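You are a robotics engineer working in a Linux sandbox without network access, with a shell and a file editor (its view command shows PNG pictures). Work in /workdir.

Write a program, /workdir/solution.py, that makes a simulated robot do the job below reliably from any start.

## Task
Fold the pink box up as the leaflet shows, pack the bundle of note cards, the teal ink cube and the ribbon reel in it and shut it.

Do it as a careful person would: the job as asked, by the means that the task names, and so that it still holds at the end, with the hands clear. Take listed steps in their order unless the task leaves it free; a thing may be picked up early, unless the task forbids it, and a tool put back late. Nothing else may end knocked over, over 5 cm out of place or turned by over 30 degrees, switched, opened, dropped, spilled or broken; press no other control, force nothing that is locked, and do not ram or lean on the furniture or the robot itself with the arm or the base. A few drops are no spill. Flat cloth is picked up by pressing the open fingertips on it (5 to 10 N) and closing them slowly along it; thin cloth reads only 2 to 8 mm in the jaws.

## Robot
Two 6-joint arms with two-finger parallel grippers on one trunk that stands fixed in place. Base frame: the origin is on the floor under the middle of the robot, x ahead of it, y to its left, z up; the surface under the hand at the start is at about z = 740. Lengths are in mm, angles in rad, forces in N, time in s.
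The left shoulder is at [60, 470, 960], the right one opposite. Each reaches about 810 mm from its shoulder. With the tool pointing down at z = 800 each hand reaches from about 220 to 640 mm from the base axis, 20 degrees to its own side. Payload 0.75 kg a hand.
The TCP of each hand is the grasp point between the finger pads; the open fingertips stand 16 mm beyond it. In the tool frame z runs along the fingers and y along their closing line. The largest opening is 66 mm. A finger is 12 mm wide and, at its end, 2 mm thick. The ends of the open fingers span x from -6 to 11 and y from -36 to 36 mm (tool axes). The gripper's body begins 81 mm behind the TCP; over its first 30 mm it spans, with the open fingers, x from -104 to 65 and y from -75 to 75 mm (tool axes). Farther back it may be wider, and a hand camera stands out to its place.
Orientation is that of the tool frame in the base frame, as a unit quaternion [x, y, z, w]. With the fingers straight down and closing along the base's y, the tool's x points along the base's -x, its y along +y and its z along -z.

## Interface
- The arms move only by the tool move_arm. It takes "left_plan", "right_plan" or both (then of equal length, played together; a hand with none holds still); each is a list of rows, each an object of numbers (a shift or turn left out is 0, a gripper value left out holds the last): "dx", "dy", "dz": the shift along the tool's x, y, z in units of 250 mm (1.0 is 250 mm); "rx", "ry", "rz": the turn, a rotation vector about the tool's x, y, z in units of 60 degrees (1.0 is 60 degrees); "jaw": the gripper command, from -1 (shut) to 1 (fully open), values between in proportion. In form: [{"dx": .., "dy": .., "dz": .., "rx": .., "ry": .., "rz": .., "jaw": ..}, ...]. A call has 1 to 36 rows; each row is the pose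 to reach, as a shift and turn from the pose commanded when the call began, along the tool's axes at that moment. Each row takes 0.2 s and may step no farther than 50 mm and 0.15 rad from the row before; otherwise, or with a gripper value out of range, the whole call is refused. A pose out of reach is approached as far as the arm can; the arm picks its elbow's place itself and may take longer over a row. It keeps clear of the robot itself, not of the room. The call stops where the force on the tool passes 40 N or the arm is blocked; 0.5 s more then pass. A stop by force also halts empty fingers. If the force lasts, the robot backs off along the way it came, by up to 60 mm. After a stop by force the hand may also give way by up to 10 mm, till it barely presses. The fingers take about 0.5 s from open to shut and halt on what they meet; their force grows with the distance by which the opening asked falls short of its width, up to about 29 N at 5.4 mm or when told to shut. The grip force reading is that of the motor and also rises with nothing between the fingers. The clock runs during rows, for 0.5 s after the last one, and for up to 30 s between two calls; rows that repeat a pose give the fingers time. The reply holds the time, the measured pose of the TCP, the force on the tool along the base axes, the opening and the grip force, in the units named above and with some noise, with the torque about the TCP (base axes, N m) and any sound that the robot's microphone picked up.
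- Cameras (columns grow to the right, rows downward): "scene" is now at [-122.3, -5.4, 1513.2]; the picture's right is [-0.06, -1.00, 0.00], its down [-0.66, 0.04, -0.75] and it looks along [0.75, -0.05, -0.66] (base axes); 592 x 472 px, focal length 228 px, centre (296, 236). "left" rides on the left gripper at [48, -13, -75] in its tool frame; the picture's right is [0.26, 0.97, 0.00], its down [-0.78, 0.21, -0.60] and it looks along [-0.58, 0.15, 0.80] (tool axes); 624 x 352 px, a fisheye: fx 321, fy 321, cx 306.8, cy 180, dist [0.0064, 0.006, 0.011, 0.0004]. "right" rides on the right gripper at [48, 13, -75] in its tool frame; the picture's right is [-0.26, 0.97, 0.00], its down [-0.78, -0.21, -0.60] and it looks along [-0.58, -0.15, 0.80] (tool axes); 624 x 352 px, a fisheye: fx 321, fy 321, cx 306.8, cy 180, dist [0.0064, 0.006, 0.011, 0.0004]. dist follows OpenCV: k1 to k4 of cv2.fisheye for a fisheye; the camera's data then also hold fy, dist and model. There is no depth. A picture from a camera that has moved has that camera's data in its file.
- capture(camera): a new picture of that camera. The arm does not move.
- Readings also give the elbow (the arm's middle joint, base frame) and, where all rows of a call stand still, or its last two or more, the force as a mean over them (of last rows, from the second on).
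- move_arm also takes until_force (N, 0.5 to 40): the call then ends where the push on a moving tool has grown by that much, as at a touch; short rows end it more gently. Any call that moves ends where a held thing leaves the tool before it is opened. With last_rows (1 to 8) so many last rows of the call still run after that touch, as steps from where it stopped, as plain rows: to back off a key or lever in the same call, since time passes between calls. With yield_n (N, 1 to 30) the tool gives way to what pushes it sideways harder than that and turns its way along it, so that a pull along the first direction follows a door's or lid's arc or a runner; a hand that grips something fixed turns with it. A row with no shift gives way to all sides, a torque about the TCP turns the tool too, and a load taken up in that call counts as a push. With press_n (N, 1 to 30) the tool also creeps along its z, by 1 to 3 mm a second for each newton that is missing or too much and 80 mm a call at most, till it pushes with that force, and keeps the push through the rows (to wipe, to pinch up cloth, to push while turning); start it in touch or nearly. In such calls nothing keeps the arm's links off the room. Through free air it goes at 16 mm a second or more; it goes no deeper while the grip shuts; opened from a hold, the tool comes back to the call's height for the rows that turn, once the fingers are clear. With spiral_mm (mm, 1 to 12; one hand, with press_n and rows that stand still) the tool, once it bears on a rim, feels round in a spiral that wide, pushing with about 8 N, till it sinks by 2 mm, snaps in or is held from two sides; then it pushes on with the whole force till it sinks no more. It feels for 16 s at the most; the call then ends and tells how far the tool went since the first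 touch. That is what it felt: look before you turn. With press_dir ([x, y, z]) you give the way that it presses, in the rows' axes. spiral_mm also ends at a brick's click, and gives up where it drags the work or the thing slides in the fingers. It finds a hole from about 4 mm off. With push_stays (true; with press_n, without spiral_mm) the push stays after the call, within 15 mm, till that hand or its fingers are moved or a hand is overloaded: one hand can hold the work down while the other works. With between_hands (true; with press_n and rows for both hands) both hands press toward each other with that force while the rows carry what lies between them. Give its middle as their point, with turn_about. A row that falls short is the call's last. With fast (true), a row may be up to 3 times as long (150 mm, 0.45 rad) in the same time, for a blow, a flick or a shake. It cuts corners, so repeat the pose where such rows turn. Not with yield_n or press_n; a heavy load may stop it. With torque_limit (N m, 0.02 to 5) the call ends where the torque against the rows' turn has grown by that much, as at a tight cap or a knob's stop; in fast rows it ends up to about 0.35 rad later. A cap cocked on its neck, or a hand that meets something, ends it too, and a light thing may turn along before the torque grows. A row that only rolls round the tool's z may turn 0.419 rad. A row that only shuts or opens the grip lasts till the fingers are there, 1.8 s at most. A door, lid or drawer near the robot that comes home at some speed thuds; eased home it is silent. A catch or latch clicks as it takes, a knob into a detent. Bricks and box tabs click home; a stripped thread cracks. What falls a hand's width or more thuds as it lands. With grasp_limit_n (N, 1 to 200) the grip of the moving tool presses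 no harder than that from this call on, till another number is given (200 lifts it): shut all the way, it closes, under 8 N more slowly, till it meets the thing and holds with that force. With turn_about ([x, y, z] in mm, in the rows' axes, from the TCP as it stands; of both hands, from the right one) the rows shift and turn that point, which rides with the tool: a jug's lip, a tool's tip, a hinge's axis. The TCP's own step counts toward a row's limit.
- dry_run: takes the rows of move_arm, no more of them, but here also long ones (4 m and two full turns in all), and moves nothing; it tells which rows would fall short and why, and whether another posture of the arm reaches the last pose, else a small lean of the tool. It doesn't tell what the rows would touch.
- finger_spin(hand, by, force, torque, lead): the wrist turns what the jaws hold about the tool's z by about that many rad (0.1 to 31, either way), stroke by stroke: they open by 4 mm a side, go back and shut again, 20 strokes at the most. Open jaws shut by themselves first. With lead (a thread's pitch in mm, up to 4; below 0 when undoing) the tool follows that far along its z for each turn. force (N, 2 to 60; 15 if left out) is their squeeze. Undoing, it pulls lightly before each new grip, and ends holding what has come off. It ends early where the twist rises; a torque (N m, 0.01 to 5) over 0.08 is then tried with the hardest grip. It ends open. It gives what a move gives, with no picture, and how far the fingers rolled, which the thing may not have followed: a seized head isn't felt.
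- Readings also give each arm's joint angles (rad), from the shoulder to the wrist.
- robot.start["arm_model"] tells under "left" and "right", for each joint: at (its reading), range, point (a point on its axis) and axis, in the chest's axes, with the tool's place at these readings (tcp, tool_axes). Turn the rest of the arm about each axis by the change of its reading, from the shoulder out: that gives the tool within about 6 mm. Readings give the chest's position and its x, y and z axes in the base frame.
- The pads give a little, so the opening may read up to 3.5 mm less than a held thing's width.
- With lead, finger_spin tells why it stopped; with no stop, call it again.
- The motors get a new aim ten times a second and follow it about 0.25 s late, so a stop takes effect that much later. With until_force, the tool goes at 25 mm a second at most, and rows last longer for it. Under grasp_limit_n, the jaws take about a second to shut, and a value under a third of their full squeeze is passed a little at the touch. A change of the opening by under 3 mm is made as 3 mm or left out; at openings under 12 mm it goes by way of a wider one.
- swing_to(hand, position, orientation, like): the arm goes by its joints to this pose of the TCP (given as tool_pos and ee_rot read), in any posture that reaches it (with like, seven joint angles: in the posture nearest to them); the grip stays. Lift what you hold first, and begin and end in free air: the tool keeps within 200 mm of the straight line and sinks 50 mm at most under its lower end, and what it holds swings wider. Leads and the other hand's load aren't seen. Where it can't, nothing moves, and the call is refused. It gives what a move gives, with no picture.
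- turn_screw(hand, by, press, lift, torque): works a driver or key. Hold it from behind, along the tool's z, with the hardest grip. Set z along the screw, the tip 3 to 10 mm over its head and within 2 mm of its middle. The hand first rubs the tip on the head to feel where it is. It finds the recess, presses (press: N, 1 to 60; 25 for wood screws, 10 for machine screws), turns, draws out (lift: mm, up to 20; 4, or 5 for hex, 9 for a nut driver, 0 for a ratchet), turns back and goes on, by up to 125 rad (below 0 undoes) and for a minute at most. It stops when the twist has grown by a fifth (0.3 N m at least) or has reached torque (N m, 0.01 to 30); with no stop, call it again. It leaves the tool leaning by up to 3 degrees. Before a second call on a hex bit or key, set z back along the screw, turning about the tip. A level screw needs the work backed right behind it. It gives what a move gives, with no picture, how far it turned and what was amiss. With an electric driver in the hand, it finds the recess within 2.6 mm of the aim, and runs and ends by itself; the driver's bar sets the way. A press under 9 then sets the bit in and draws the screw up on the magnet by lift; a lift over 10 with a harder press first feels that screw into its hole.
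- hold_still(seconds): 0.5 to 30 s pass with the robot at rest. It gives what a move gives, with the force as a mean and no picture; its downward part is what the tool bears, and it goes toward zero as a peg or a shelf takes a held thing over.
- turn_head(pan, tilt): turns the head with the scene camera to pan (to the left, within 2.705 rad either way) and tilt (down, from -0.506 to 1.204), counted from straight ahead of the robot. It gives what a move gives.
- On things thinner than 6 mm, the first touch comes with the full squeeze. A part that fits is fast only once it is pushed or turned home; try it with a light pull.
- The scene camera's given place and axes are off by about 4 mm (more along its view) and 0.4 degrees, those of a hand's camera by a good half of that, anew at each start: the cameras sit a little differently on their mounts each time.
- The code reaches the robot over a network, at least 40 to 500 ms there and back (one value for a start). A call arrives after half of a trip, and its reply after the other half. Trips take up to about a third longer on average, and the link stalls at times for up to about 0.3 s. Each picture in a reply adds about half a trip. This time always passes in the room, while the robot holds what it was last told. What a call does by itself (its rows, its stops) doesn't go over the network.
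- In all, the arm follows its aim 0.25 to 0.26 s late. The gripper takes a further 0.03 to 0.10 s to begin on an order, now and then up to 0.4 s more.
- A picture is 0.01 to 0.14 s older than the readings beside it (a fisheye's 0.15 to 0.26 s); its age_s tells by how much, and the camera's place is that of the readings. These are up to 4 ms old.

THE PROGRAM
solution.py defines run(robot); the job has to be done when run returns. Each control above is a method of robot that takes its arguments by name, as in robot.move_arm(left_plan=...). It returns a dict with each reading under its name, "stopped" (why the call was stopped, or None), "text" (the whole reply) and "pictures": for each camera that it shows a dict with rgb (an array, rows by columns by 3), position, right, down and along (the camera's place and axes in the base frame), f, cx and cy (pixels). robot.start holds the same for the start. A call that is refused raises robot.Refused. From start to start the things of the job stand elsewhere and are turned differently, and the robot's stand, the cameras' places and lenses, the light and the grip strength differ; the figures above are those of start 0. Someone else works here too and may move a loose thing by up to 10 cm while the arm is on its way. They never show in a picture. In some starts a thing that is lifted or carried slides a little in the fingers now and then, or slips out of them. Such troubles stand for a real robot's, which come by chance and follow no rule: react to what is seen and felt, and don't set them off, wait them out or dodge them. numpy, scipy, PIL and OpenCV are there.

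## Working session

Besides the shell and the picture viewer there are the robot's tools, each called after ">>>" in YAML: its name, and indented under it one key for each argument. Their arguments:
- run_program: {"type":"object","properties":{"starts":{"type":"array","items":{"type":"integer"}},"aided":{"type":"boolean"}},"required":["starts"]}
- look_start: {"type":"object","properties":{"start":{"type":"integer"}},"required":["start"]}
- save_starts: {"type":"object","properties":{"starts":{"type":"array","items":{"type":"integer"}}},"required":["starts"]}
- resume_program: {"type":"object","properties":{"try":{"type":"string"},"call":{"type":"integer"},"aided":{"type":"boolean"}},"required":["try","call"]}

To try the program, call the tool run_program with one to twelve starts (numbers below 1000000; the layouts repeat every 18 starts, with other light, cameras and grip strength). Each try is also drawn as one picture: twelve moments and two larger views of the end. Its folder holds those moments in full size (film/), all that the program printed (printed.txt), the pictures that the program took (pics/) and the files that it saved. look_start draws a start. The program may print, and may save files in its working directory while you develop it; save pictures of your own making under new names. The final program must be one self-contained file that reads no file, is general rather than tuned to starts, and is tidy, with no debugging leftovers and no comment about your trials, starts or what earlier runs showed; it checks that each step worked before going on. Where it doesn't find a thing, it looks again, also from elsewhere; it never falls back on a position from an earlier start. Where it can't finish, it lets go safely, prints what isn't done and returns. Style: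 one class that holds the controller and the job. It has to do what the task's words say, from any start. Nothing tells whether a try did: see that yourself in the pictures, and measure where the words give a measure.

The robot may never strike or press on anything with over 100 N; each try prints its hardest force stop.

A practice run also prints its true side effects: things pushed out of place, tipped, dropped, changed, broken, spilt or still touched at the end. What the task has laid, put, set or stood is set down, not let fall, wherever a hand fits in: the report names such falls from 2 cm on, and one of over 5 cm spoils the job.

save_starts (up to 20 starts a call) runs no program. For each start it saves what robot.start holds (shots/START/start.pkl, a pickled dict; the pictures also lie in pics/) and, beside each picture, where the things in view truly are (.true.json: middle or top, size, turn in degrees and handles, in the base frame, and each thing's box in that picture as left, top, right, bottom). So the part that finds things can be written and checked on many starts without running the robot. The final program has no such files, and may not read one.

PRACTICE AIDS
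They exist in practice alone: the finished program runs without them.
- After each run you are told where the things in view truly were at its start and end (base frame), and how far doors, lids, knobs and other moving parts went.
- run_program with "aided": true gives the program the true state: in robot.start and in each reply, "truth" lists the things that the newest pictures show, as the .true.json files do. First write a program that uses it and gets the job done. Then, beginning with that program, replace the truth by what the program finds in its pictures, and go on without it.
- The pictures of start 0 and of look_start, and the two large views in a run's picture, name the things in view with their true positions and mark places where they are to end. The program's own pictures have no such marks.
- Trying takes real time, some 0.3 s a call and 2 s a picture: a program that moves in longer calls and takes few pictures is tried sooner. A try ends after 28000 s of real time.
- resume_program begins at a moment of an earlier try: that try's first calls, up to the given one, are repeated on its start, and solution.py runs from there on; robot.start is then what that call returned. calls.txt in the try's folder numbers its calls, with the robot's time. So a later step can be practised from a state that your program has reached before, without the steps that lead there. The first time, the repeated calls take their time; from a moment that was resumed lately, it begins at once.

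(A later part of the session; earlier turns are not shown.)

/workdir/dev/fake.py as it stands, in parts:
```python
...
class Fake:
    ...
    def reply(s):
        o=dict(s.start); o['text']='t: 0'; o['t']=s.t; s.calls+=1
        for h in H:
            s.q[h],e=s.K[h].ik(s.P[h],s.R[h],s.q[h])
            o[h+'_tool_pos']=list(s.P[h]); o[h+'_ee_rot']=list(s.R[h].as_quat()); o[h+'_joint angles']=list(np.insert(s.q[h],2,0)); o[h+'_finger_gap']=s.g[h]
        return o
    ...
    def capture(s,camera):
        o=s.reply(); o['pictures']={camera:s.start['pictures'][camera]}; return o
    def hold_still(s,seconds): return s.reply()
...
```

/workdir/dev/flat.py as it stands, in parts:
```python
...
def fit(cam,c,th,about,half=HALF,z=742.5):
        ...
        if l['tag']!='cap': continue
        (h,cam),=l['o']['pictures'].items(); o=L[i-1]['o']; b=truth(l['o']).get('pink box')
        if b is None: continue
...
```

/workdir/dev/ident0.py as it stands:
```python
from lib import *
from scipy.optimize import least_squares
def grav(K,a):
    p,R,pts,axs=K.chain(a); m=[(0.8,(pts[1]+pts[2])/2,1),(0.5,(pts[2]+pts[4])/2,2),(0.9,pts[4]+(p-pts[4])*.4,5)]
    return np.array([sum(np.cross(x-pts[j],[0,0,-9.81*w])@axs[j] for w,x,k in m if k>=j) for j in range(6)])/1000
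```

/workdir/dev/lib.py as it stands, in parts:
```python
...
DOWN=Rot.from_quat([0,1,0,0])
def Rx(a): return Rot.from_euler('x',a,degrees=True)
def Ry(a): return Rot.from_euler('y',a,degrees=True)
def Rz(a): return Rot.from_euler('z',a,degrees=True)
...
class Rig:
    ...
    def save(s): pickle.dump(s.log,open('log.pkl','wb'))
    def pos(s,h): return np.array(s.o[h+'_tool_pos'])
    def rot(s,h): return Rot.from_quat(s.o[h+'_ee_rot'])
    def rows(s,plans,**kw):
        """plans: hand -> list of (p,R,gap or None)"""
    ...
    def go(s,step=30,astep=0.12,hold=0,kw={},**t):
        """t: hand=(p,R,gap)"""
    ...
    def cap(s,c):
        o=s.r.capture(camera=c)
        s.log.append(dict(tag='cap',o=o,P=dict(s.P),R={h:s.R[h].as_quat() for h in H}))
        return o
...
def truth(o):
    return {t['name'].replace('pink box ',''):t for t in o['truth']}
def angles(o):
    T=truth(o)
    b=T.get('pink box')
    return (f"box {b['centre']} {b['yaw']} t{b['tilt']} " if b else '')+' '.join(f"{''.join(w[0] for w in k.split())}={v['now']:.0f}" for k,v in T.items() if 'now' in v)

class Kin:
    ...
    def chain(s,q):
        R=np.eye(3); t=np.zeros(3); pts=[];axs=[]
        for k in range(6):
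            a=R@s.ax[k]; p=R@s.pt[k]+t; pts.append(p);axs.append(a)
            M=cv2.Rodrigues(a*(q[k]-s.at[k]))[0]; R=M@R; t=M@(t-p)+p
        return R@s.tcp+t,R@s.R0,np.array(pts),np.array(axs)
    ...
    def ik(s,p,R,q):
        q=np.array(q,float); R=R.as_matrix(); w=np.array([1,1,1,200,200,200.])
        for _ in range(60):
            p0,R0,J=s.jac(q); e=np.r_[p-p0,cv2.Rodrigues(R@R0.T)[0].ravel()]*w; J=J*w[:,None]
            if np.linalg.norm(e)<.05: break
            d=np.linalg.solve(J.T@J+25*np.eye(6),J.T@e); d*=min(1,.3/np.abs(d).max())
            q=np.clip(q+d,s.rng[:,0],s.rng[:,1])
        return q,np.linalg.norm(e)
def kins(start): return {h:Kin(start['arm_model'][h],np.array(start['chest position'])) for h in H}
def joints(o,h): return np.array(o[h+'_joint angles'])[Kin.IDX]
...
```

View /workdir/dev/v/a.png

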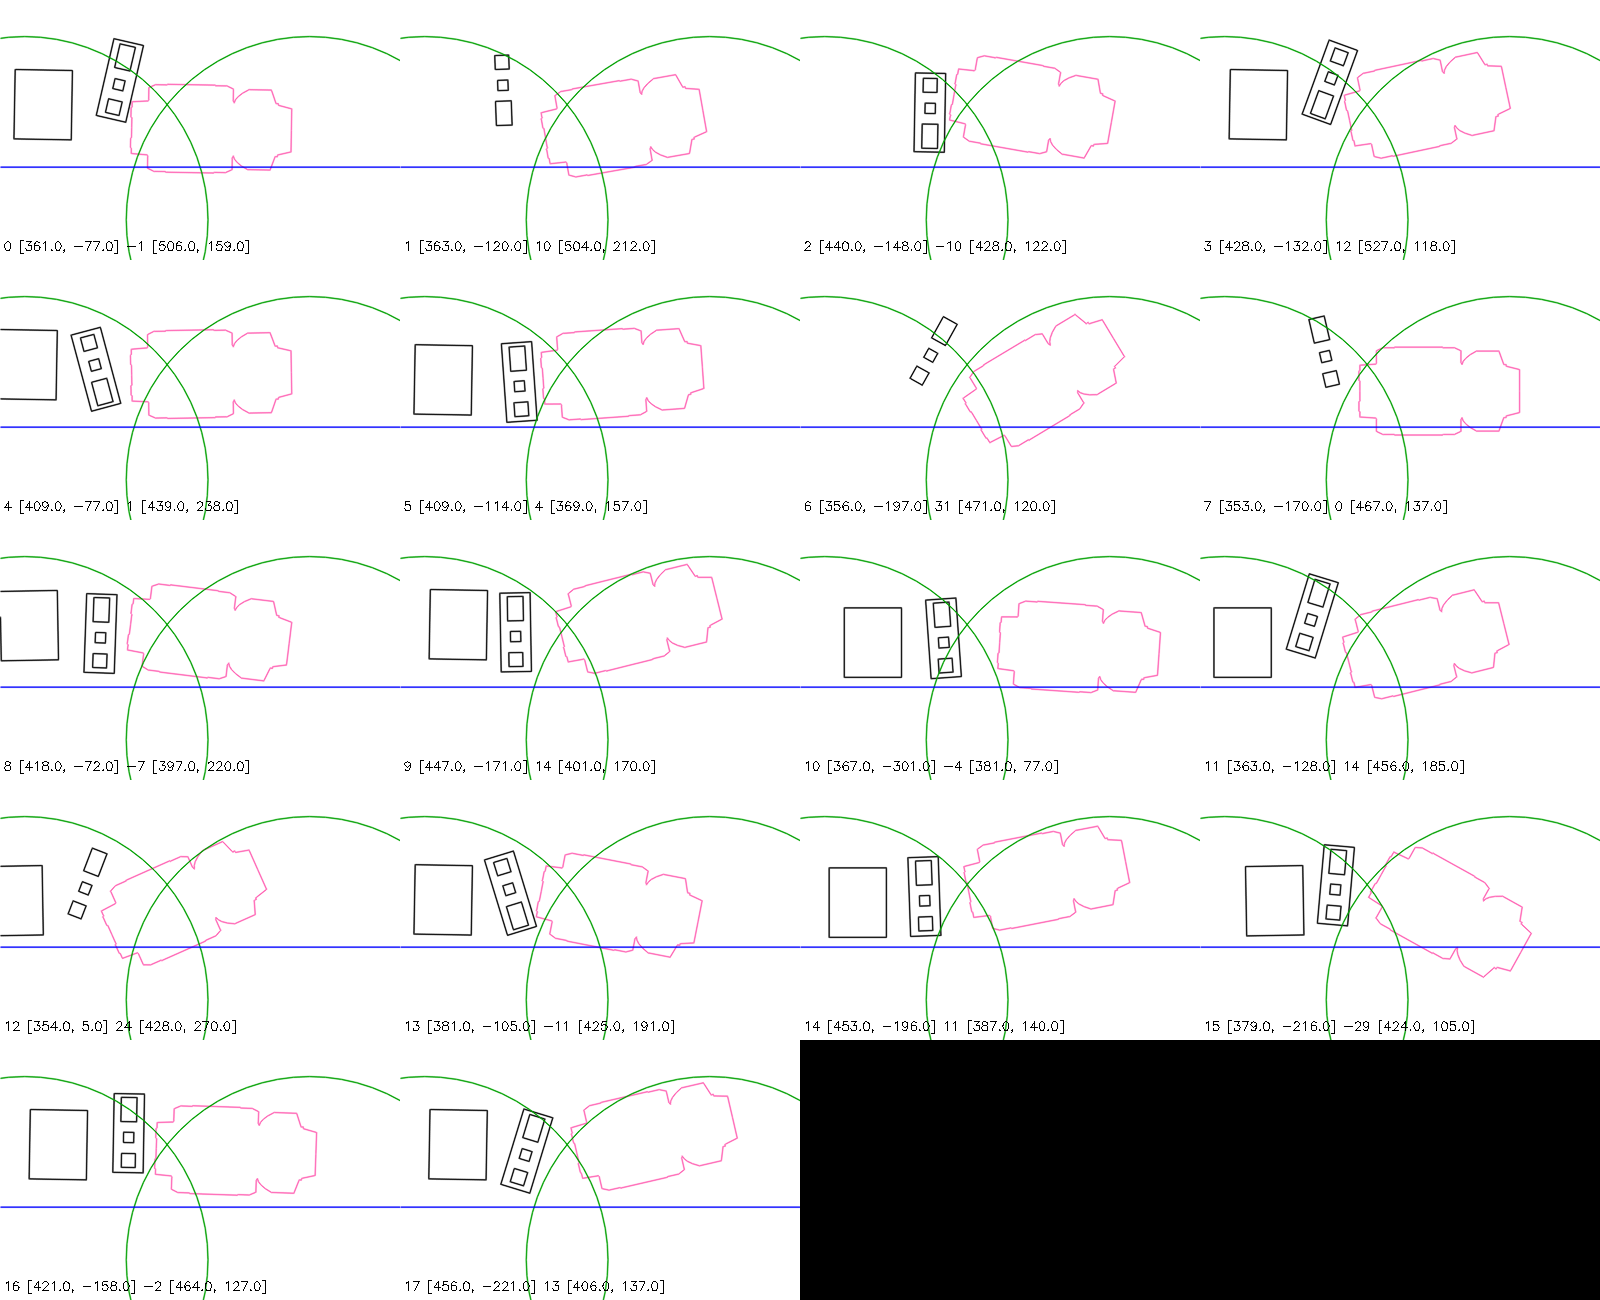

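```bash
cd /workdir/dev; cat > rig.py <<'E'
from lib import *
import flat
from ident0 import grav
SAG=np.array([0,-3.3,-1.5,-7,-4,0])/1000
PLAY=np.array([2.8,9.5,4.5,3.1,3.2,3.8])/1000
PLAYG=np.array([0,1.65,1.1,0,0,0])/1000
TIP=np.array([3,0,16.])
def O(a=0,b=0,r=0):
    """tool leaning a deg toward +v, b deg toward +u, rolled r"""
    return Rx(a)*Ry(-b)*Rz(r)*DOWN
class Rig2(Rig):
    def __init__(s,robot,model=None):
        super().__init__(robot); s.K=kins(robot.start if 'arm_model' in robot.start else model)
        s.cal={h:(np.zeros(3),Rot.identity()) for h in H}   # true = read + dp ; Rtrue = Rread*dR
        s.gap={h:s.o[h+'_finger_gap'] for h in H}
        s.off={h:TIP.copy() for h in H}; s.side={h:0 for h in H}
        s.T={h:s.tip(h) for h in H}
        s.box(s.o); s.ang={}
        s.lead={h:np.zeros((2,6)) for h in H}
        if s.o['t']==0:
            for h in H: s.P[h]=s.P[h]+[0,0,2.5]; s.R[h]=DOWN
    def rec(s,o,tag=''):
        super().rec(o,tag)
        if 'truth' in o: s.ang.update({''.join(w[0] for w in k.split()):v['now'] for k,v in truth(o).items() if 'now' in v}); s.bx=truth(o).get('pink box',getattr(s,'bx',None))
    def box(s,o=None):
        b=truth(o or s.o).get('pink box')
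        if b: s.c=np.array([*b['centre'][:2],740.]); s.B=Rz(b['yaw']-180)
    def W(s,*p): return s.c+s.B.apply(p)
    def tip(s,h):
        R=s.rot(h)*s.cal[h][1]; return s.pos(h)+s.cal[h][0]+R.apply(s.off[h]+[0,s.side[h]*s.o[h+'_finger_gap']/2,0]),R
    def point(s,h,side=0,x=3,z=16):
        p,R=s.T[h]; new=np.array([x,0,z],float); s.T[h]=(p+R.apply(new-s.off[h]+[0,(side-s.side[h])*s.gap[h]/2,0]),R); s.off[h]=new; s.side[h]=side
    def btip(s,h): return s.B.inv().apply(s.tip(h)[0]-s.c)
    def ikt(s,h,p,R,q,g):
        q,e=s.K[h].ik(p-R.apply(s.off[h]+[0,s.side[h]*max(g,0)/2,0])-s.cal[h][0],R*s.cal[h][1].inv(),q)
        if e>1: raise RuntimeError(f'{h} unreachable {s.B.inv().apply(p-s.c)} {e:.0f} {np.round(q,2).tolist()}')
        return q
    def qnow(s,h): return s.K[h].ik(s.pos(h),s.rot(h),joints(s.o,h))[0]
    def path(s,step=20,astep=.11,hold=0,relax=True,free=True,kw={},**t):
        """t: hand -> list of (tip position in box frame, rotation in box frame, gap); same length"""
        m=len(next(iter(t.values()))); D={h:[] for h in t}
        for i in range(m):
            n=1; seg={}
            for h,v in t.items():
                p,R,g=(list(v[i])+[None,None])[:3]; p0,R0=s.T[h]
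                p=p0 if p is None else s.W(*p); R=R0 if R is None else s.B*R
                w=(R0.inv()*R).as_rotvec(); g=s.gap[h] if g is None else g
                seg[h]=(p0,R0,p,w,s.gap[h],g); s.T[h]=(p,R); s.gap[h]=g
                n=max(n,int(np.ceil(max(np.linalg.norm(p-p0)/step,np.linalg.norm(w)/astep))))
            for h,(p0,R0,p,w,g0,g) in seg.items():
                D[h]+=[(p0+(p-p0)*k/n,R0*Rot.from_rotvec(w*k/n),g0+(g-g0)*k/n) for k in range(1,n+1)]
        plans={}; SG={}; Q={}
        for h,d in D.items():
            qp=s.qnow(h); sg=np.zeros(6); pl=[]; lo,hi=s.lead[h]
            def pose(q,sg,g):
                G=grav(s.K[h],q); p,R,_,_=s.K[h].chain(q+SAG*G+sg*(PLAY+PLAYG*np.abs(G))+lo+(hi-lo)*(sg+1)/2); return (p,Rot.from_matrix(R),g)
            for p,R,g in d+[d[-1]]*(1+hold):
                q=s.ikt(h,p,R,qp,g); sg=np.clip(sg+(q-qp)/.002,-1,1); qp=q
                pl.append(pose(q,sg,g))
            if relax: pl.append(pose(q,0*sg,g))
            Q[h]=q; plans[h]=pl; SG[h]=sg
        o=s.rows(plans,**kw)
        if o['stopped'] or 'out of reach' in o['text']:
            for h in D: s.P[h],s.R[h]=s.pos(h),s.rot(h); s.T[h]=s.tip(h); s.lead[h]*=0
        elif free:
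            for h in D:
                e=Q[h]-s.qnow(h); sg=SG[h]; w=np.abs(sg)>.9
                s.lead[h]+=np.clip(e,-.01,.01)*w*np.array([.3-.15*sg,.3+.15*sg])
        for l in o['text'].split('\n'):
            if not l.startswith(('left_','right_','chest','head','t:','right joints','left joints','stops so')): print('  !!',l)
        return o
    def to(s,h,p=None,R=None,g=None,**k): return s.path(**{h:[(p,R,g)]},**k)
    def fix(s,h,n=2,tol=.8):
        for _ in range(n):
            if np.linalg.norm(s.tip(h)[0]-s.T[h][0])<tol: break
            s.path(**{h:[(None,)]})
    def look(s,h):
        o=s.cap(h); s.box(o); cam=o['pictures'][h]
        x,n,m,sd,_,_=flat.fit(cam,s.c,s.B.as_euler('zyx',degrees=True)[0],s.pos(h))
        R=s.rot(h); s.cal[h]=(x[:3],R.inv()*Rot.from_rotvec(x[3:])*R); s.T[h]=s.tip(h)
        print('look',h,x[:3],np.degrees(x[3:]),n,round(m,2),sd[:3])
    def say(s,tag,*hs):
        b=s.bx; 
        print(tag,*[f"| {h[0]} {s.btip(h)} e {s.B.inv().apply(s.tip(h)[0]-s.T[h][0])} F {s.B.inv().apply(s.o[h+'_wrist_force']).round(0)} g{s.o[h+'_finger_gap']:.0f}".replace('. ',' ').replace('  ',' ') for h in hs],'|',*[int(a) for a in b['centre']],int(b['yaw']%360-180),f"t{b['tilt']}"*(b['tilt']>0),' '.join(f'{k}={v:.0f}' for k,v in s.ang.items() if abs(v)>.5))
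E
cd ..; cat > solution.py <<'E'
import sys; sys.path.insert(0,'/workdir/dev')
from rig import *
def run(robot):
    g=Rig2(robot)
    try: job(g)
    finally: g.save()
def arc(a,r=53.5): return (91.5+r*np.cos(np.radians(a)),20,1.5+r*np.sin(np.radians(a)))
def job(g):
    l,r=H
    RL=O(-45,0,-90); RR=O(25,0,90)
    g.path(left=[((-30,70,120),RL,0)],right=[((100,-30,110),RR,66)])
    g.look(l); g.look(r)
    g.to(l,(-30,30,12)); g.fix(l); g.say('l',l)
    g.to(l,(-30,30,-5),step=4,free=False); g.say('hold',l)
    g.point(r,side=-1 if RR.apply([0,1,0])[0]<0 else 1)
    RR=O(25,-8,90)
    g.to(r,(153,20,12),RR); g.fix(r); g.say('r',r)
    C=dict(free=False,relax=False)
    g.to(r,(153,20,-3),step=3,**C); g.say('down',r)
    g.to(r,(139,20,-2),step=3,**C); g.say('push',r)
    for a in (10,20,30,45):
        g.to(r,arc(a,47),step=2,**C); g.say(a,r)
    g.cap(r)
    g.to(r,np.add(arc(45,47),(20,0,-15)),step=5); g.say('rel',r)
    for a in (60,90,105,120,135,150):
        g.path(right=[(arc(b,42),) for b in range(30,a+1,15)],step=5); g.say(a,r)
        g.path(right=[(arc(b,42),) for b in range(a,29,-15)],step=10); g.say('rel',r)
    g.cap(r)
    g.r.hold_still(seconds=20); g.to(r); g.say('later',r)
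E
python3 dev/fake.py 4
```

```text
fake done 5 calls 11 s[5, 17] right unreachable [153.  20.  12.] 2 [0.58, 1.22, 0.53, 0.46, 1.3, -1.15]
```

```bash
cd /workdir; python3 - <<'E'
import pickle,numpy as np
s=pickle.load(open('shots/4/start.pkl','rb')); print(np.round(s['arm_model']['right']['range'],2).tolist())
E
sed -i 's/O(25,/O(35,/g; s/(153,20,/(153,0,/g; s/(139,20,/(139,0,/; s/,20,1.5+r/,0,1.5+r/; s/(-30,30,/(-30,15,/g' solution.py; python3 dev/fake.py 4
```

```text
[[-3.05, 3.05], [-1.82, 1.22], [0.0, 0.0], [0.03, 3.11], [-3.05, 3.05], [-1.83, 2.2], [-3.05, 3.05]]
fake done 31 calls 78 s
```

>>> run_program:
  starts: [4]
  aided: true

```text
start 4: the program ran to its end; ended at 104 s after 33 calls; force stops 0; side effects: order box is still touched; picture: runs/016_start4/film.png
truly, at the start (base frame, mm): pink box middle [409.0, -77.0, 741.0], turned -179.0 degrees; bundle of note cards middle [350.0, 214.0, 757.0], turned 105.0 degrees; pink box inside top [409.0, -79.0, 743.0], turned -179.0 degrees; teal ink cube middle [439.0, 238.0, 757.0], turned 105.0 degrees; ribbon reel middle [512.0, 258.0, 757.0], turned 105.0 degrees; folded yellow t-shirt middle [431.0, 461.0, 792.0], turned -90.0 degrees; folded yellow t-shirt middle [437.0, 455.0, 771.0], turned -89.0 degrees; order board middle [425.0, 235.0, 744.0], turned 105.0 degrees; pink box right side middle [291.0, -79.0, 741.0], turned to 0.0 degrees (shut 90.0, open 0.0); pink box right front ear middle [289.0, 28.0, 741.0], turned to -0.0 degrees (shut 90.0, open 0.0); folded yellow t-shirt middle [440.0, 459.0, 750.0], turned -91.0 degrees; pink box front wall middle [407.0, 31.0, 741.0], turned to -0.0 degrees (shut 90.0, open 0.0); pink box right back ear middle [293.0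, -187.0, 741.0], turned to 0.0 degrees (shut 90.0, open 0.0); pink box wall top middle [406.0, 61.0, 741.0], turned to -0.0 degrees (shut 90.0, open 0.0); pink box inner wall middle [406.0, 91.0, 741.0], turned to -0.0 degrees (shut 90.0, open 0.0); pink box back wall middle [411.0, -185.0, 741.0], turned to -0.0 degrees (shut 90.0, open 0.0)
truly, at the end (base frame, mm): pink box middle [403.0, -78.0, 741.0], turned -179.0 degrees; bundle of note cards middle [350.0, 214.0, 757.0], turned 105.0 degrees; pink box inside top [403.0, -80.0, 743.0], turned -179.0 degrees; teal ink cube middle [439.0, 238.0, 757.0], turned 105.0 degrees; ribbon reel middle [512.0, 258.0, 757.0], turned 105.0 degrees; pink box left side middle [521.0, -77.0, 741.0], turned to 0.0 degrees (shut 90.0, open 0.0); pink box front wall middle [402.0, 30.0, 741.0], turned to 0.0 degrees (shut 90.0, open 0.0); pink box right side middle [285.0, -79.0, 742.0], turned to 0.0 degrees (shut 90.0, open 0.0); pink box left back ear middle [522.0, -185.0, 742.0], turned to 0.0 degrees (shut 90.0, open 0.0); pink box wall top middle [402.0, 60.0, 742.0], turned to -0.0 degrees (shut 90.0, open 0.0); pink box left front ear middle [520.0, 30.0, 742.0], turned to 0.0 degrees (shut 90.0, open 0.0); pink box right front ear middle [284.0, 28.0, 742.0], turned to 0.0 degrees (shut 90.0, open 0.0); pink box back wall middle [404.0, -187.0, 741.0], turned to 0.0 degrees (shut 90.0, open 0.0); pink box inner wall middle [402.0, 89.0, 742.0], turned to -0.0 degrees (shut 90.0, open 0.0); pink box right back ear middle [286.0, -187.0, 742.0], turned to 0.0 degrees (shut 90.0, open 0.0); pink box left lid wing middle [513.0, -292.0, 742.0], turned to 0.0 degrees (shut 90.0, open 0.0)
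truly, parts that move: pink box right side turns from 90 (shut) to 0 (open) degrees: 0 at the start, 0 to 0 on the way, 0 at the end; pink box right front ear turns from 90 (shut) to 0 (open) degrees: -0 at the start, -0 to -0 on the way, 0 at the end; pink box front wall turns from 90 (shut) to 0 (open) degrees: -0 at the start, -0 to -0 on the way, 0 at the end; pink box right back ear turns from 90 (shut) to 0 (open) degrees: 0 at the start, 0 to 0 on the way, 0 at the end; pink box wall top turns from 90 (shut) to 0 (open) degrees: -0 at the start, -0 to -0 on the way, -0 at the end; pink box inner wall turns from 90 (shut) to 0 (open) degrees: -0 at the start, -0 to -0 on the way, -0 at the end; pink box back wall turns from 90 (shut) to 0 (open) degrees: -0 at the start, -0 to -0 on the way, 0 at the end; pink box left side turns from 90 (shut) to 0 (open) degrees: 0 at the start, 0 to 0 on the way, 0 at the end
look left [-3.2 -6.3 -0.7] [ 0.1 -3.4 -1.8] 143 0.06 [0.8 0.8 0.3]
look right [ 1.8  1.2 -4.2] [-0.7 -0.7  0.3] 95 0.07 [1.  1.4 1.1]
l | l [-30.3 14.8 11.9] e [-0.3 -0.2 -0.1] F [-0 -0 -2.] g0 | 409 -77 741 1  
hold | l [-26.4 10.9  7.4] e [ 3.6 -4.1 12.4] F [1 1 4.] g0 | 409 -78 741 1  
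r | r [152.6  0.3 12.2] e [-0.4 0.3 0.2] F [-12 -6 -1.] g66 | 409 -78 741 1  
down | r [154.4  1.1  1.9] e [1.4 1.1 4.9] F [-18 -11  8.] g66 | 409 -78 741 1  
push | r [143  -1.5  2 ] e [ 4 -1.5 4 ] F [23 11 -7.] g66 | 405 -78 741 1  
10 | r [136.9 -0.1 11.3] e [-0.9 -0.1 1.7] F [21 11 -9.] g66 | 403 -78 741 1  
20 | r [135.8 -0.5 19.5] e [ 0.2 -0.5 1.9] F [16 8 -8.] g66 | 403 -78 741 1  
30 | r [131.5  0.3 27.5] e [-0.7 0.3 2.5] F [20 11 -7.] g66 | 403 -78 741 1  
45 | r [124.5 -0.9 36.2] e [-0.3 -0.9 1.4] F [20 8 -7.] g66 | 403 -78 741 1  
rel | r [145  0.4 21.1] e [0.2 0.4 1.4] F [-4 -1 -2.] g66 | 403 -78 741 1  
60 | r [113  -1.1 39.8] e [ 0.5 -1.1 1.9] F [-9 -5 -2.] g66 | 403 -78 741 1  
rel | r [128.4  0  23.4] e [0.5 0 0.9] F [ 3 1 -2.] g66 | 403 -78 741 1  
90 | r [91.7 -0.7 43.5] e [ 0.2 -0.7 0 ] F [-3 -2 -2.] g66 | 403 -78 741 1  
rel | r [127.9  0.4 22.7] e [0 0.4 0.2] F [ 3 2 -2.] g66 | 403 -78 741 1  
105 | r [79.8 0.1 41.5] e [-0.8 0.1 -0.6] F [ 4 2 -2.] g66 | 403 -78 741 1  
rel | r [128.6  0.9 24.2] e [0.7 0.9 1.7] F [ 8 5 -1.] g66 | 403 -78 741 1  
120 | r [70  0.7 39.1] e [-0.5 0.7 1.2] F [ 4 3 -0.] g66 | 403 -78 741 1  
rel | r [128.5  0.1 25 ] e [0.6 0.1 2.5] F [-5 -2 -1.] g66 | 403 -78 741 1  
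135 | r [61.5 -1.4 30.9] e [-0.3 -1.4 -0.3] F [-5 -3 -1.] g66 | 403 -78 741 1  
rel | r [128.5 -1.1 21.8] e [ 0.6 -1.1 -0.7] F [-11 -6 -0.] g66 | 403 -78 741 1  
150 | r [55.2 -0 25 ] e [ 0.1 -0  2.5] F [ 6 3 -1.] g66 | 403 -78 741 1  
rel | r [127.2 -1  20.7] e [-0.6 -1 -1.8] F [-9 -4 -2.] g66 | 403 -78 741 1  
later | r [128.9  0  24.1] e [1 0 1.6] F [ 0 -1 -1.] g66 | 403 -78 741 1
```

```bash
cd /workdir; python3 - <<'E'
import sys; sys.path.insert(0,'dev')
from lib import *
L=pickle.load(open('runs/016_start4/log.pkl','rb'))
for l in L[3:18]:
    o=l['o']
    if l['tag']=='cap': continue
    print(o['t'],*[(np.array(o[h+'_tool_pos']),np.array(o[h+'_tool_pos'])-l['P'][h],np.array(o[h+'_wrist_force'])) for h in H],truth(o).get('pink box',{}).get('centre'))
E
```

```text
8.0 (array([383.5, -44.8, 767.3]), array([ -1.6,   6.4, -14.2]), array([-5.7,  6.7,  0. ])) (array([ 510.7, -111.8,  875.8]), array([-2. , -1.8, -4.9]), array([-8.1, -4.3, -1.5])) [409.0, -77.0, 741.0]
9.3 (array([382. , -45.6, 765.2]), array([ -2.3,   6. , -15.6]), array([-2.5,  2.7, -2. ])) (array([ 510.9, -111.7,  876.1]), array([-1.8, -1.7, -4.6]), array([-7.9, -3.1, -1.4])) [409.0, -77.0, 741.0]
10.7 (array([380.9, -47.3, 766. ]), array([ -3.2,   4.6, -15. ]), array([-0.3, -0.1, -1.9])) (array([ 511. , -111.6,  876.2]), array([-1.7, -1.6, -4.5]), array([-7. , -3.2, -0.9])) [409.0, -77.0, 741.0]
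12.9 (array([384.7, -50.8, 761.3]), array([ 0. ,  1.4, -2.9]), array([0.7, 1.4, 4.2])) (array([ 511. , -111.5,  876.5]), array([-1.7, -1.5, -4.2]), array([-6.2, -2.4, -1.2])) [409.0, -78.0, 741.0]
15.2 (array([384.4, -50.9, 761.4]), array([-0.3,  1.3, -2.8]), array([ 1.1, -0.5,  1.9])) (array([530.2, -82.4, 782.8]), array([-4.8, -0.4, -8.4]), array([-6.1, -3.1, -1. ])) [409.0, -78.0, 741.0]
16.5 (array([384.3, -51. , 761.4]), array([-0.4,  1.2, -2.8]), array([ 1.7, -1.2,  1.9])) (array([530.5, -82.8, 778.5]), array([ -4.5,   0. , -10.4]), array([-12. ,  -5.6,  -0.2])) [409.0, -78.0, 741.0]
17.8 (array([384.3, -51. , 761.4]), array([-0.4,  1.2, -2.8]), array([ 0.8, -0.5,  2.3])) (array([529.6, -85.1, 774.9]), array([ -5.3,  -1.6, -13. ]), array([-11.9,  -5.8,  -0.6])) [409.0, -78.0, 741.0]
19.8 (array([384.2, -51. , 761.4]), array([-0.5,  1.2, -2.8]), array([ 1.6, -1.2,  1.7])) (array([531.4, -84.5, 764.3]), array([-2.2, -0.2,  4.5]), array([-18.1, -11.3,   8.5])) [409.0, -78.0, 741.0]
21.8 (array([384.2, -51. , 761.4]), array([-0.5,  1.2, -2.8]), array([ 1.2, -0.8,  3.9])) (array([519.8, -87. , 764.4]), array([ -2.7,  -5.5, -21.3]), array([22.6, 10.9, -7.1])) [405.0, -78.0, 741.0]
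23.9 (array([383.8, -50.9, 761.1]), array([-0.9,  1.3, -3.1]), array([0.8, 0.1, 1.7])) (array([513.8, -85.8, 774. ]), array([ -6. ,  -3.3, -22.8]), array([21.2, 11. , -9. ])) [403.0, -78.0, 741.0]
25.8 (array([383.8, -50.9, 761.1]), array([-0.9,  1.3, -3.1]), array([ 0.6, -0.1,  2. ])) (array([512.7, -86.1, 782.1]), array([ -4.6,  -3.4, -22.4]), array([15.7,  8.6, -8. ])) [403.0, -78.0, 741.0]
27.8 (array([383.7, -50.9, 761.1]), array([-1. ,  1.3, -3.1]), array([ 1. , -0.7,  3.1])) (array([508.4, -85.5, 790.1]), array([ -6.1,  -3.3, -22. ]), array([20.3, 11.2, -7.2])) [403.0, -78.0, 741.0]
30.1 (array([383.7, -51. , 761.1]), array([-1. ,  1.2, -3.1]), array([ 0.6, -1.4,  3.1])) (array([501.4, -86.8, 798.8]), array([ -5.2,  -4.2, -22.4]), array([20.1,  8.8, -7.3])) [403.0, -78.0, 741.0]
32.7 (array([383.6, -51. , 761.1]), array([-1.1,  1.2, -3.1]), array([ 0.4, -0.4,  1.9])) (array([521.8, -85. , 783.7]), array([ -4.7,  -1.1, -11.2]), array([-4.3, -0.6, -2.3])) [403.0, -78.0, 741.0]
```

View /workdir/runs/016_start4/film.png

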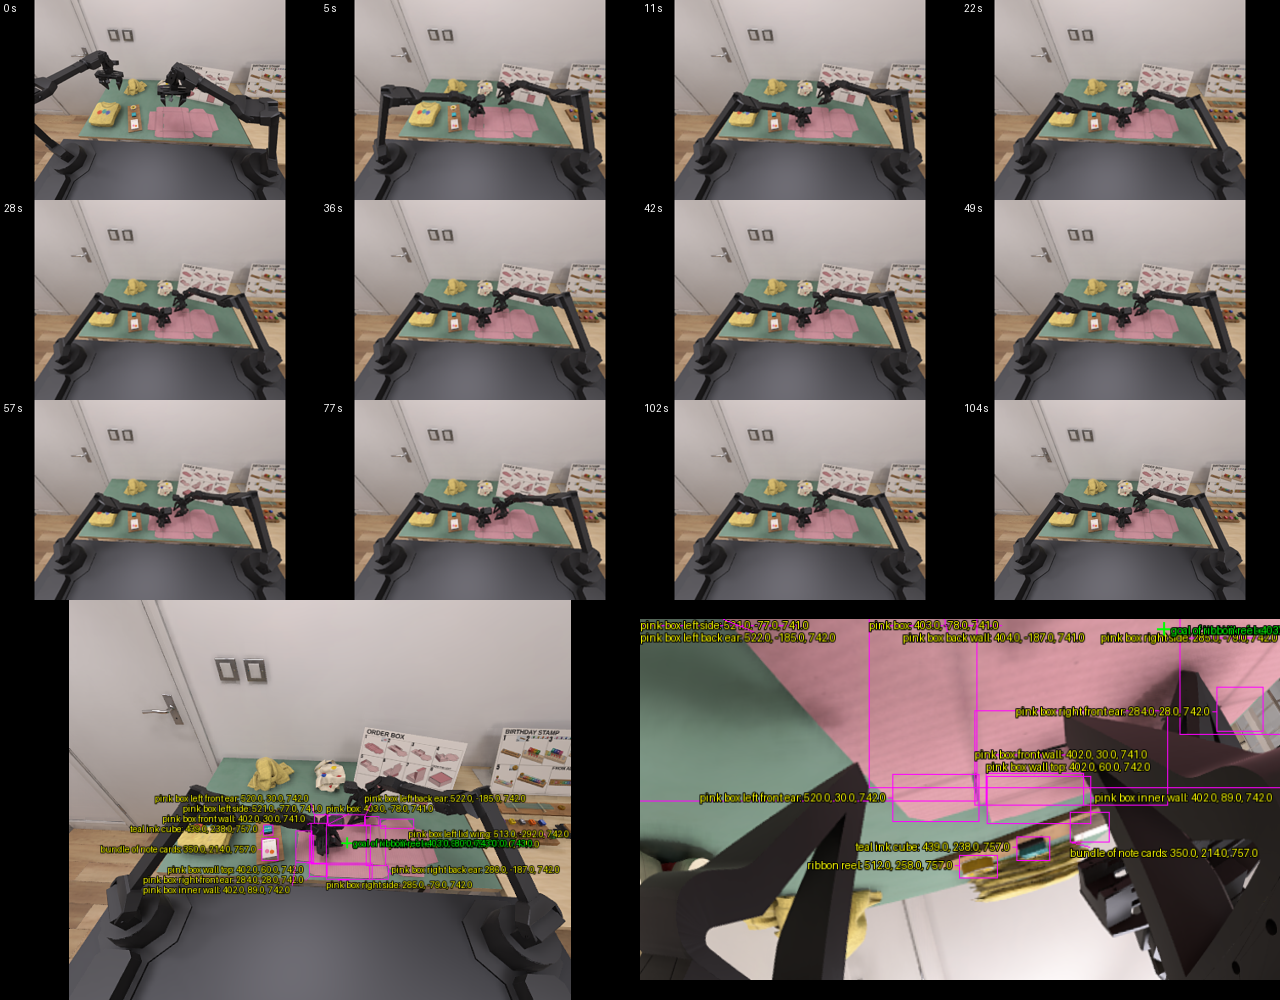

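```bash
cd /workdir; cat > solution.py <<'E'
import sys; sys.path.insert(0,'/workdir/dev')
from rig import *
def run(robot):
    g=Rig2(robot)
    try: job(g)
    finally: g.save()
def job(g):
    l,r=H
    def rest(h,tag):
        o=g.r.hold_still(seconds=20); o=g.r.hold_still(seconds=3); g.rec(o,'still'+h)
    for RR,p,RL,pl in ((O(20,30,45),(90,-430),O(-45,0,-90),(-30,15)),(O(-25,0,0),(-30,-430),O(-20,20,0),(0,100))):
        g.path(left=[((*pl,60),RL,0)],right=[((*p,60),RR,0)])
        g.path(left=[((*pl,12),)],right=[((*p,10),)]); g.fix(l); g.fix(r)
        P=dict(g.P)
        for d in ((0,0,0),(0,0,-12),(0,0,-24),(0,0,-36),(10,0,-36),(0,10,-36),(-10,0,-36),(0,-10,-36),(0,0,-36),(0,0,-20),(0,0,5)):
            g.go(left=(P[l]+d,),right=(P[r]+d,),step=5); rest('',d)
        g.path(left=[((*pl,60),)],right=[((*p,60),)])
E
python3 dev/fake.py 4
```

```text
fake done 80 calls 53 s
```

>>> run_program:
  starts: [4]
  aided: true

```text
start 4: the program ran to its end; ended at 595 s after 80 calls; force stops 1, the hardest at 43 N; side effects: none; picture: runs/017_start4/film.png
truly, at the start (base frame, mm): pink box middle [409.0, -77.0, 741.0], turned -179.0 degrees; bundle of note cards middle [350.0, 214.0, 757.0], turned 105.0 degrees; pink box inside top [409.0, -79.0, 743.0], turned -179.0 degrees; teal ink cube middle [439.0, 238.0, 757.0], turned 105.0 degrees; ribbon reel middle [512.0, 258.0, 757.0], turned 105.0 degrees; folded yellow t-shirt middle [431.0, 461.0, 792.0], turned -90.0 degrees; folded yellow t-shirt middle [437.0, 455.0, 771.0], turned -89.0 degrees; order board middle [425.0, 235.0, 744.0], turned 105.0 degrees; pink box right side middle [291.0, -79.0, 741.0], turned to 0.0 degrees (shut 90.0, open 0.0); pink box right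 front ear middle [289.0, 28.0, 741.0], turned to -0.0 degrees (shut 90.0, open 0.0); folded yellow t-shirt middle [440.0, 459.0, 750.0], turned -91.0 degrees; pink box front wall middle [407.0, 31.0, 741.0], turned to -0.0 degrees (shut 90.0, open 0.0); pink box right back ear middle [293.0, -187.0, 741.0], turned to 0.0 degrees (shut 90.0, open 0.0); pink box wall top middle [406.0, 61.0, 741.0], turned to -0.0 degrees (shut 90.0, open 0.0); pink box inner wall middle [406.0, 91.0, 741.0], turned to -0.0 degrees (shut 90.0, open 0.0); pink box back wall middle [411.0, -185.0, 741.0], turned to -0.0 degrees (shut 90.0, open 0.0)
truly, at the end (base frame, mm): pink box middle [397.0, -66.0, 742.0], turned -177.0 degrees; bundle of note cards middle [350.0, 214.0, 757.0], turned 105.0 degrees; pink box inside top [398.0, -68.0, 743.0], turned -177.0 degrees; teal ink cube middle [439.0, 238.0, 757.0], turned 105.0 degrees; ribbon reel middle [512.0, 258.0, 757.0], turned 105.0 degrees; pink box front wall middle [392.0, 42.0, 741.0], turned to 0.0 degrees (shut 90.0, open 0.0); pink box wall top middle [390.0, 72.0, 742.0], turned to 0.0 degrees (shut 90.0, open 0.0); pink box inner wall middle [389.0, 101.0, 742.0], turned to 0.0 degrees (shut 90.0, open 0.0); pink box left front ear middle [510.0, 48.0, 742.0], turned to 0.0 degrees (shut 90.0, open 0.0); pink box lid flap middle [414.0, -375.0, 741.0], turned to 0.0 degrees (shut 90.0, open 0.0); pink box right front ear middle [274.0, 35.0, 742.0], turned to 0.0 degrees (shut 90.0, open 0.0); pink box left side middle [515.0, -60.0, 742.0], turned to 0.0 degrees (shut 90.0, open 0.0); pink box right side middle [279.0, -72.0, 742.0], turned to 0.0 degrees (shut 90.0, open 0.0); pink box back wall middle [403.0, -174.0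, 742.0], turned to -0.0 degrees (shut 90.0, open 0.0); order board middle [425.0, 235.0, 744.0], turned 105.0 degrees; pink box lid middle [409.0, -277.0, 741.0], turned to 0.0 degrees (shut 90.0, open 0.0)
truly, parts that move: pink box right side turns from 90 (shut) to 0 (open) degrees: 0 at the start, 0 to 0 on the way, 0 at the end; pink box right front ear turns from 90 (shut) to 0 (open) degrees: -0 at the start, -0 to -0 on the way, 0 at the end; pink box front wall turns from 90 (shut) to 0 (open) degrees: -0 at the start, -0 to -0 on the way, 0 at the end; pink box right back ear turns from 90 (shut) to 0 (open) degrees: 0 at the start, 0 to 0 on the way, 0 at the end; pink box wall top turns from 90 (shut) to 0 (open) degrees: -0 at the start, -0 to -0 on the way, 0 at the end; pink box inner wall turns from 90 (shut) to 0 (open) degrees: -0 at the start, -0 to -0 on the way, 0 at the end; pink box back wall turns from 90 (shut) to 0 (open) degrees: -0 at the start, -0 to -0 on the way, -0 at the end; pink box lid flap turns from 90 (shut) to 0 (open) degrees: 0 at the start, 0 to 0 on the way, 0 at the end
STOPPED stopped in row 3 (right hand): the force on the tool passed its limit at 43 N (the readings are from after the stop); the commanded pose is now the measured one
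```

```bash
cd /workdir; python3 - <<'E'
import sys; sys.path.insert(0,'dev')
from lib import *
from ident0 import grav
L=pickle.load(open('runs/017_start4/log.pkl','rb')); K=kins(pickle.load(open('shots/4/start.pkl','rb')))
for h in H:
  for l in L:
    o=l['o']
    if l['tag']!='still': continue
    q=K[h].ik(np.array(o[h+'_tool_pos']),Rot.from_quat(o[h+'_ee_rot']),joints(o,h))[0]; qc=K[h].ik(l['P'][h],Rot.from_quat(l['R'][h]),q)[0]
    F=np.array(o[h+'_mean force']); p,R,pts,axs=K[h].chain(q); tip=p+R@[3,0,16]
    tau=np.array([np.cross(tip-pts[j],-F)@axs[j] for j in range(6)])/1000
    print(h[0],np.array(o[h+'_tool_pos']),np.array(o[h+'_tool_pos'])-l['P'][h],'F',F,'e',((qc-q)*1000).round(0),'tau',tau)
E
```

```text
l [380.1 -53.  767.3] [ -1.8   4.6 -12.9] F [ 1.  -1.1 -0.8] e [  2. -19.   2.  25.  -3. -15.] tau [ 0.1 -0.2  0.3 -0.   0.2  0. ]
l [381.1 -55.1 762.7] [-0.8  2.5 -5.5] F [-1.7  2.1  3.2] e [  1.  -8.   3.  29.  -4. -20.] tau [-0.2  1.4  0.1 -0.1 -0.4 -0. ]
l [383.5 -57.9 760.6] [ 1.6 -0.3  4.4] F [-0.6  0.9  7.2] e [ 1.  8. -0.  6.  0. -5.] tau [-0.   4.3  2.1 -0.4 -0.3 -0. ]
l [383.5 -58.8 761.2] [ 1.6 -1.2 17. ] F [ 1.  -1.   0.2] e [ -0.  37.  -9.  38.  -3. -44.] tau [ 0.2  0.4  0.6 -0.1  0.2  0. ]
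l [394.  -59.  765.8] [ 2.1 -1.4 21.6] F [-2.6  2.8  2.8] e [ -0.  47. -16.  29.   0. -33.] tau [-0.4  0.9 -0.3  0.  -0.5 -0. ]
l [384.  -48.5 761.4] [ 2.1 -0.9 17.2] F [ 1.5 -1.7 -0.4] e [  1.  38. -10.  39.  -2. -48.] tau [ 0.3  0.2  0.6 -0.1  0.3  0. ]
l [374.  -58.6 762. ] [ 2.1 -1.  17.8] F [-0.8  1.2  0.7] e [  0.  39. -11.  41.   0. -46.] tau [-0.1  0.1 -0.3  0.  -0.1 -0. ]
l [384.7 -69.4 765.9] [ 2.8 -1.8 21.7] F [-2.6  2.9  2.8] e [  0.  45. -12.  36.  -1. -40.] tau [-0.5  1.  -0.3  0.  -0.5 -0. ]
l [384.  -58.9 761.1] [ 2.1 -1.3 16.9] F [ 2.  -2.5 -0.3] e [  0.  36.  -8.  34.  -2. -40.] tau [ 0.3  0.5  1.  -0.2  0.3  0. ]
l [382.1 -56.1 766. ] [0.2 1.5 5.8] F [ 3.2 -4.  -5.3] e [  0.  17.  -5.  39.  -2. -43.] tau [ 0.4 -2.2 -0.1  0.1  0.7  0. ]
l [382.2 -56.4 791.6] [0.3 1.2 6.4] F [ 3.5 -4.2 -5.3] e [  0.  16.  -2.  42.  -5. -45.] tau [ 0.5 -2.3 -0.1  0.1  0.7  0. ]
l [406.6  23.6 791.2] [-0.5 -0.1 15.7] F [ 0.5 -0.5 -0.9] e [ -4.  34.  -3.   1. -30.  -0.] tau [ 0.  -0.4 -0.1  0.   0.  -0. ]
l [408.6  22.  784.9] [ 1.5 -1.7 21.4] F [-1.4  1.9  2.2] e [ -1.  44.  -2.  -8. -29.   8.] tau [-0.   0.8 -0.2 -0.  -0.2  0. ]
l [408.9  21.6 773.4] [ 1.8 -2.1 21.9] F [-1.4  2.2  2.9] e [ -1.  46.  -4. -12. -27.  12.] tau [ 0.1  1.1 -0.1  0.  -0.2  0. ]
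l [409.2  21.5 761.3] [ 2.1 -2.2 21.8] F [-1.3  2.5  2.9] e [ -0.  45.  -3. -21. -30.  21.] tau [ 0.3  1.1 -0.1  0.  -0.3  0. ]
l [419.5  22.4 761. ] [ 2.4 -1.3 21.5] F [-2.4  2.9  2.5] e [  1.  46.  -8. -10. -24.   9.] tau [-0.1  0.6 -0.6 -0.  -0.4  0. ]
l [411.   32.6 758.9] [ 3.9 -1.1 19.4] F [ 2.4 -2.9 -0.3] e [  4.  40.  -1. -25. -26.  26.] tau [ 0.1  0.6  1.4  0.1  0.6 -0. ]
l [400.2  22.9 759.3] [ 3.1 -0.8 19.8] F [-0.7  1.7  1.1] e [  3.  42.  -4. -22. -28.  23.] tau [ 0.3  0.2 -0.4  0.  -0.3  0. ]
l [410.1  12.5 761.4] [ 3.  -1.2 21.9] F [-2.1  2.8  2.6] e [  2.  46.  -7. -14. -25.  14.] tau [ 0.   0.7 -0.5 -0.  -0.4  0. ]
l [407.9  21.1 758.7] [ 0.8 -2.6 19.2] F [ 1.4 -3.1  0.2] e [ -2.  41.  -5. -20. -23.  18.] tau [-0.4  0.8  1.4 -0.   0.7 -0. ]
l [406.9  25.9 764.5] [-0.2  2.2  9. ] F [ 3.1 -4.4 -4.9] e [  1.  23.  -5. -12. -25.  12.] tau [-0.2 -1.7  0.5 -0.   0.5 -0. ]
l [406.4  25.6 788.8] [-0.7  1.9  8.3] F [ 3.1 -4.1 -4.9] e [ -1.  21.  -3.  -5. -26.   2.] tau [-0.  -1.8  0.3 -0.   0.5 -0. ]
r [ 500.6 -507.1  765.9] [-2.7  3.8 -5.3] F [ 1.3 -0.8 -1.2] e [ -4. -12.  -1.   3.  -6. -12.] tau [ 0.3 -0.2  0.3 -0.1  0.3  0. ]
r [ 502.6 -507.1  759.8] [-0.7  3.8  0.6] F [-1.9  0.4  2.8] e [ -6.   2.  -3.   0.  -4. -11.] tau [-0.1  0.8 -0.2  0.  -0.3 -0. ]
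r [ 505.  -507.7  758.9] [ 1.7  3.2 11.7] F [-23.5   0.8  29.7] e [ -1.  29.  -7.  17. -18. -25.] tau [ 0.4  8.3 -3.1  0.6 -2.4 -0. ]
r [ 506.6 -508.5  759.9] [ 3.3  2.4 24.7] F [ 1.  -0.6  0.3] e [  0.  66. -13.  67. -19. -80.] tau [ 0.2  0.4  0.5 -0.1  0.1  0. ]
r [ 516.9 -508.5  762. ] [ 3.6  2.4 26.8] F [-2.5  0.6  2.7] e [ -0.  70. -16.  57. -19. -67.] tau [-0.2  0.7 -0.4  0.1 -0.3 -0. ]
r [ 507.1 -501.4  759.8] [ 3.8 -0.5 24.6] F [ 3.3 -2.2 -1.1] e [  6.  65. -11.  67. -17. -81.] tau [ 0.9  0.3  1.4 -0.3  0.5  0. ]
r [ 496.4 -506.2  759.8] [ 3.1  4.7 24.6] F [ 3.2  0.9 -0.9] e [ -3.  66. -15.  65. -22. -83.] tau [-0.5  0.2  1.  -0.2 -0.2  0. ]
r [ 507.  -518.3  762.3] [ 3.7  2.6 27.1] F [-2.6  1.1  2.8] e [ -1.  72. -16.  59. -19. -71.] tau [-0.4  0.7 -0.6  0.1 -0.4 -0. ]
r [ 505.7 -507.5  759.8] [ 2.4  3.4 24.6] F [ 1.1 -0.7  0.5] e [ -1.  67. -17.  61. -19. -77.] tau [ 0.3  0.5  0.7 -0.1  0.1  0. ]
r [ 502.3 -507.   768.7] [-1.   3.9 17.5] F [ 3.7 -1.1 -6.2] e [ -0.  50. -13.  68. -22. -80.] tau [ 0.3 -2.   0.2 -0.   0.7  0. ]
r [ 502.8 -507.1  793. ] [-0.5  3.8 16.8] F [ 3.8 -1.1 -6. ] e [ -1.  47.  -8.  60. -23. -74.] tau [ 0.4 -1.9  0.1  0.   0.7  0. ]
r [ 395.6 -498.1  785.9] [ 1.9  0.5 21.5] F [ 1.1  0.1 -1.4] e [  1.  70.  -9. -33. -29.  45.] tau [-0.1 -0.3  0.2  0.   0.3 -0. ]
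r [ 398.  -497.1  777.8] [ 4.3  1.5 25.4] F [-1.8 -0.4  3.3] e [ -1.  81.  -8. -37. -32.  49.] tau [ 0.2  0.7 -0.3  0.  -0.5  0. ]
r [ 397.5 -497.4  765.9] [ 3.8  1.2 25.5] F [-1.4 -0.1  2.9] e [ -1.  84. -13. -38. -29.  49.] tau [ 0.1  0.7 -0.2  0.  -0.4  0. ]
r [ 397.4 -497.8  755.6] [ 3.7  0.8 27.2] F [-4.3  1.4 10.7] e [ -1.  90. -19. -37. -29.  48.] tau [-0.3  2.6 -0.4 -0.1 -1.1  0. ]
r [ 405.9 -497.4  755.4] [ 2.2  1.2 27. ] F [-10.1   1.8  13.2] e [ -3.  86. -18. -42. -36.  45.] tau [-0.3  2.3 -2.5 -0.5 -2.1  0. ]
r [ 402.7 -492.7  755.8] [ 9.  -4.1 27.4] F [ 5.5 -5.6  5.7] e [ 10.  82.  -6. -14. -32.  47.] tau [ 1.7  2.8  2.8  1.2 -0.3  0. ]
r [ 394.8 -494.2  756. ] [11.1  4.4 27.6] F [7.  2.5 4.1] e [ -7.  89.  -7. -29. -20.  51.] tau [-1.   2.9  4.   0.6  1.2 -0. ]
r [ 398.3 -502.7  755.8] [ 4.6  5.9 27.4] F [-6.8  5.5 12. ] e [-13.  92. -18. -48. -26.  44.] tau [-1.6  2.6 -1.  -0.6 -0.9 -0. ]
r [ 398.2 -500.8  755.7] [ 4.5 -2.2 27.3] F [-4.2 -3.2  9.8] e [  6.  88. -16. -32. -32.  52.] tau [ 1.2  2.2 -0.8  0.3 -1.7  0. ]
r [ 393.8 -498.4  762.3] [ 0.1  0.2 17.9] F [ 3.   0.3 -5.6] e [ -0.  60. -14. -29. -25.  38.] tau [-0.2 -1.1  0.6  0.   0.8 -0. ]
r [ 393.8 -497.9  787.4] [ 0.1  0.7 18. ] F [ 3.2  0.3 -5.7] e [ -2.  59.  -8. -28. -30.  35.] tau [-0.2 -1.2  0.5 -0.   0.9 -0. ]
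```

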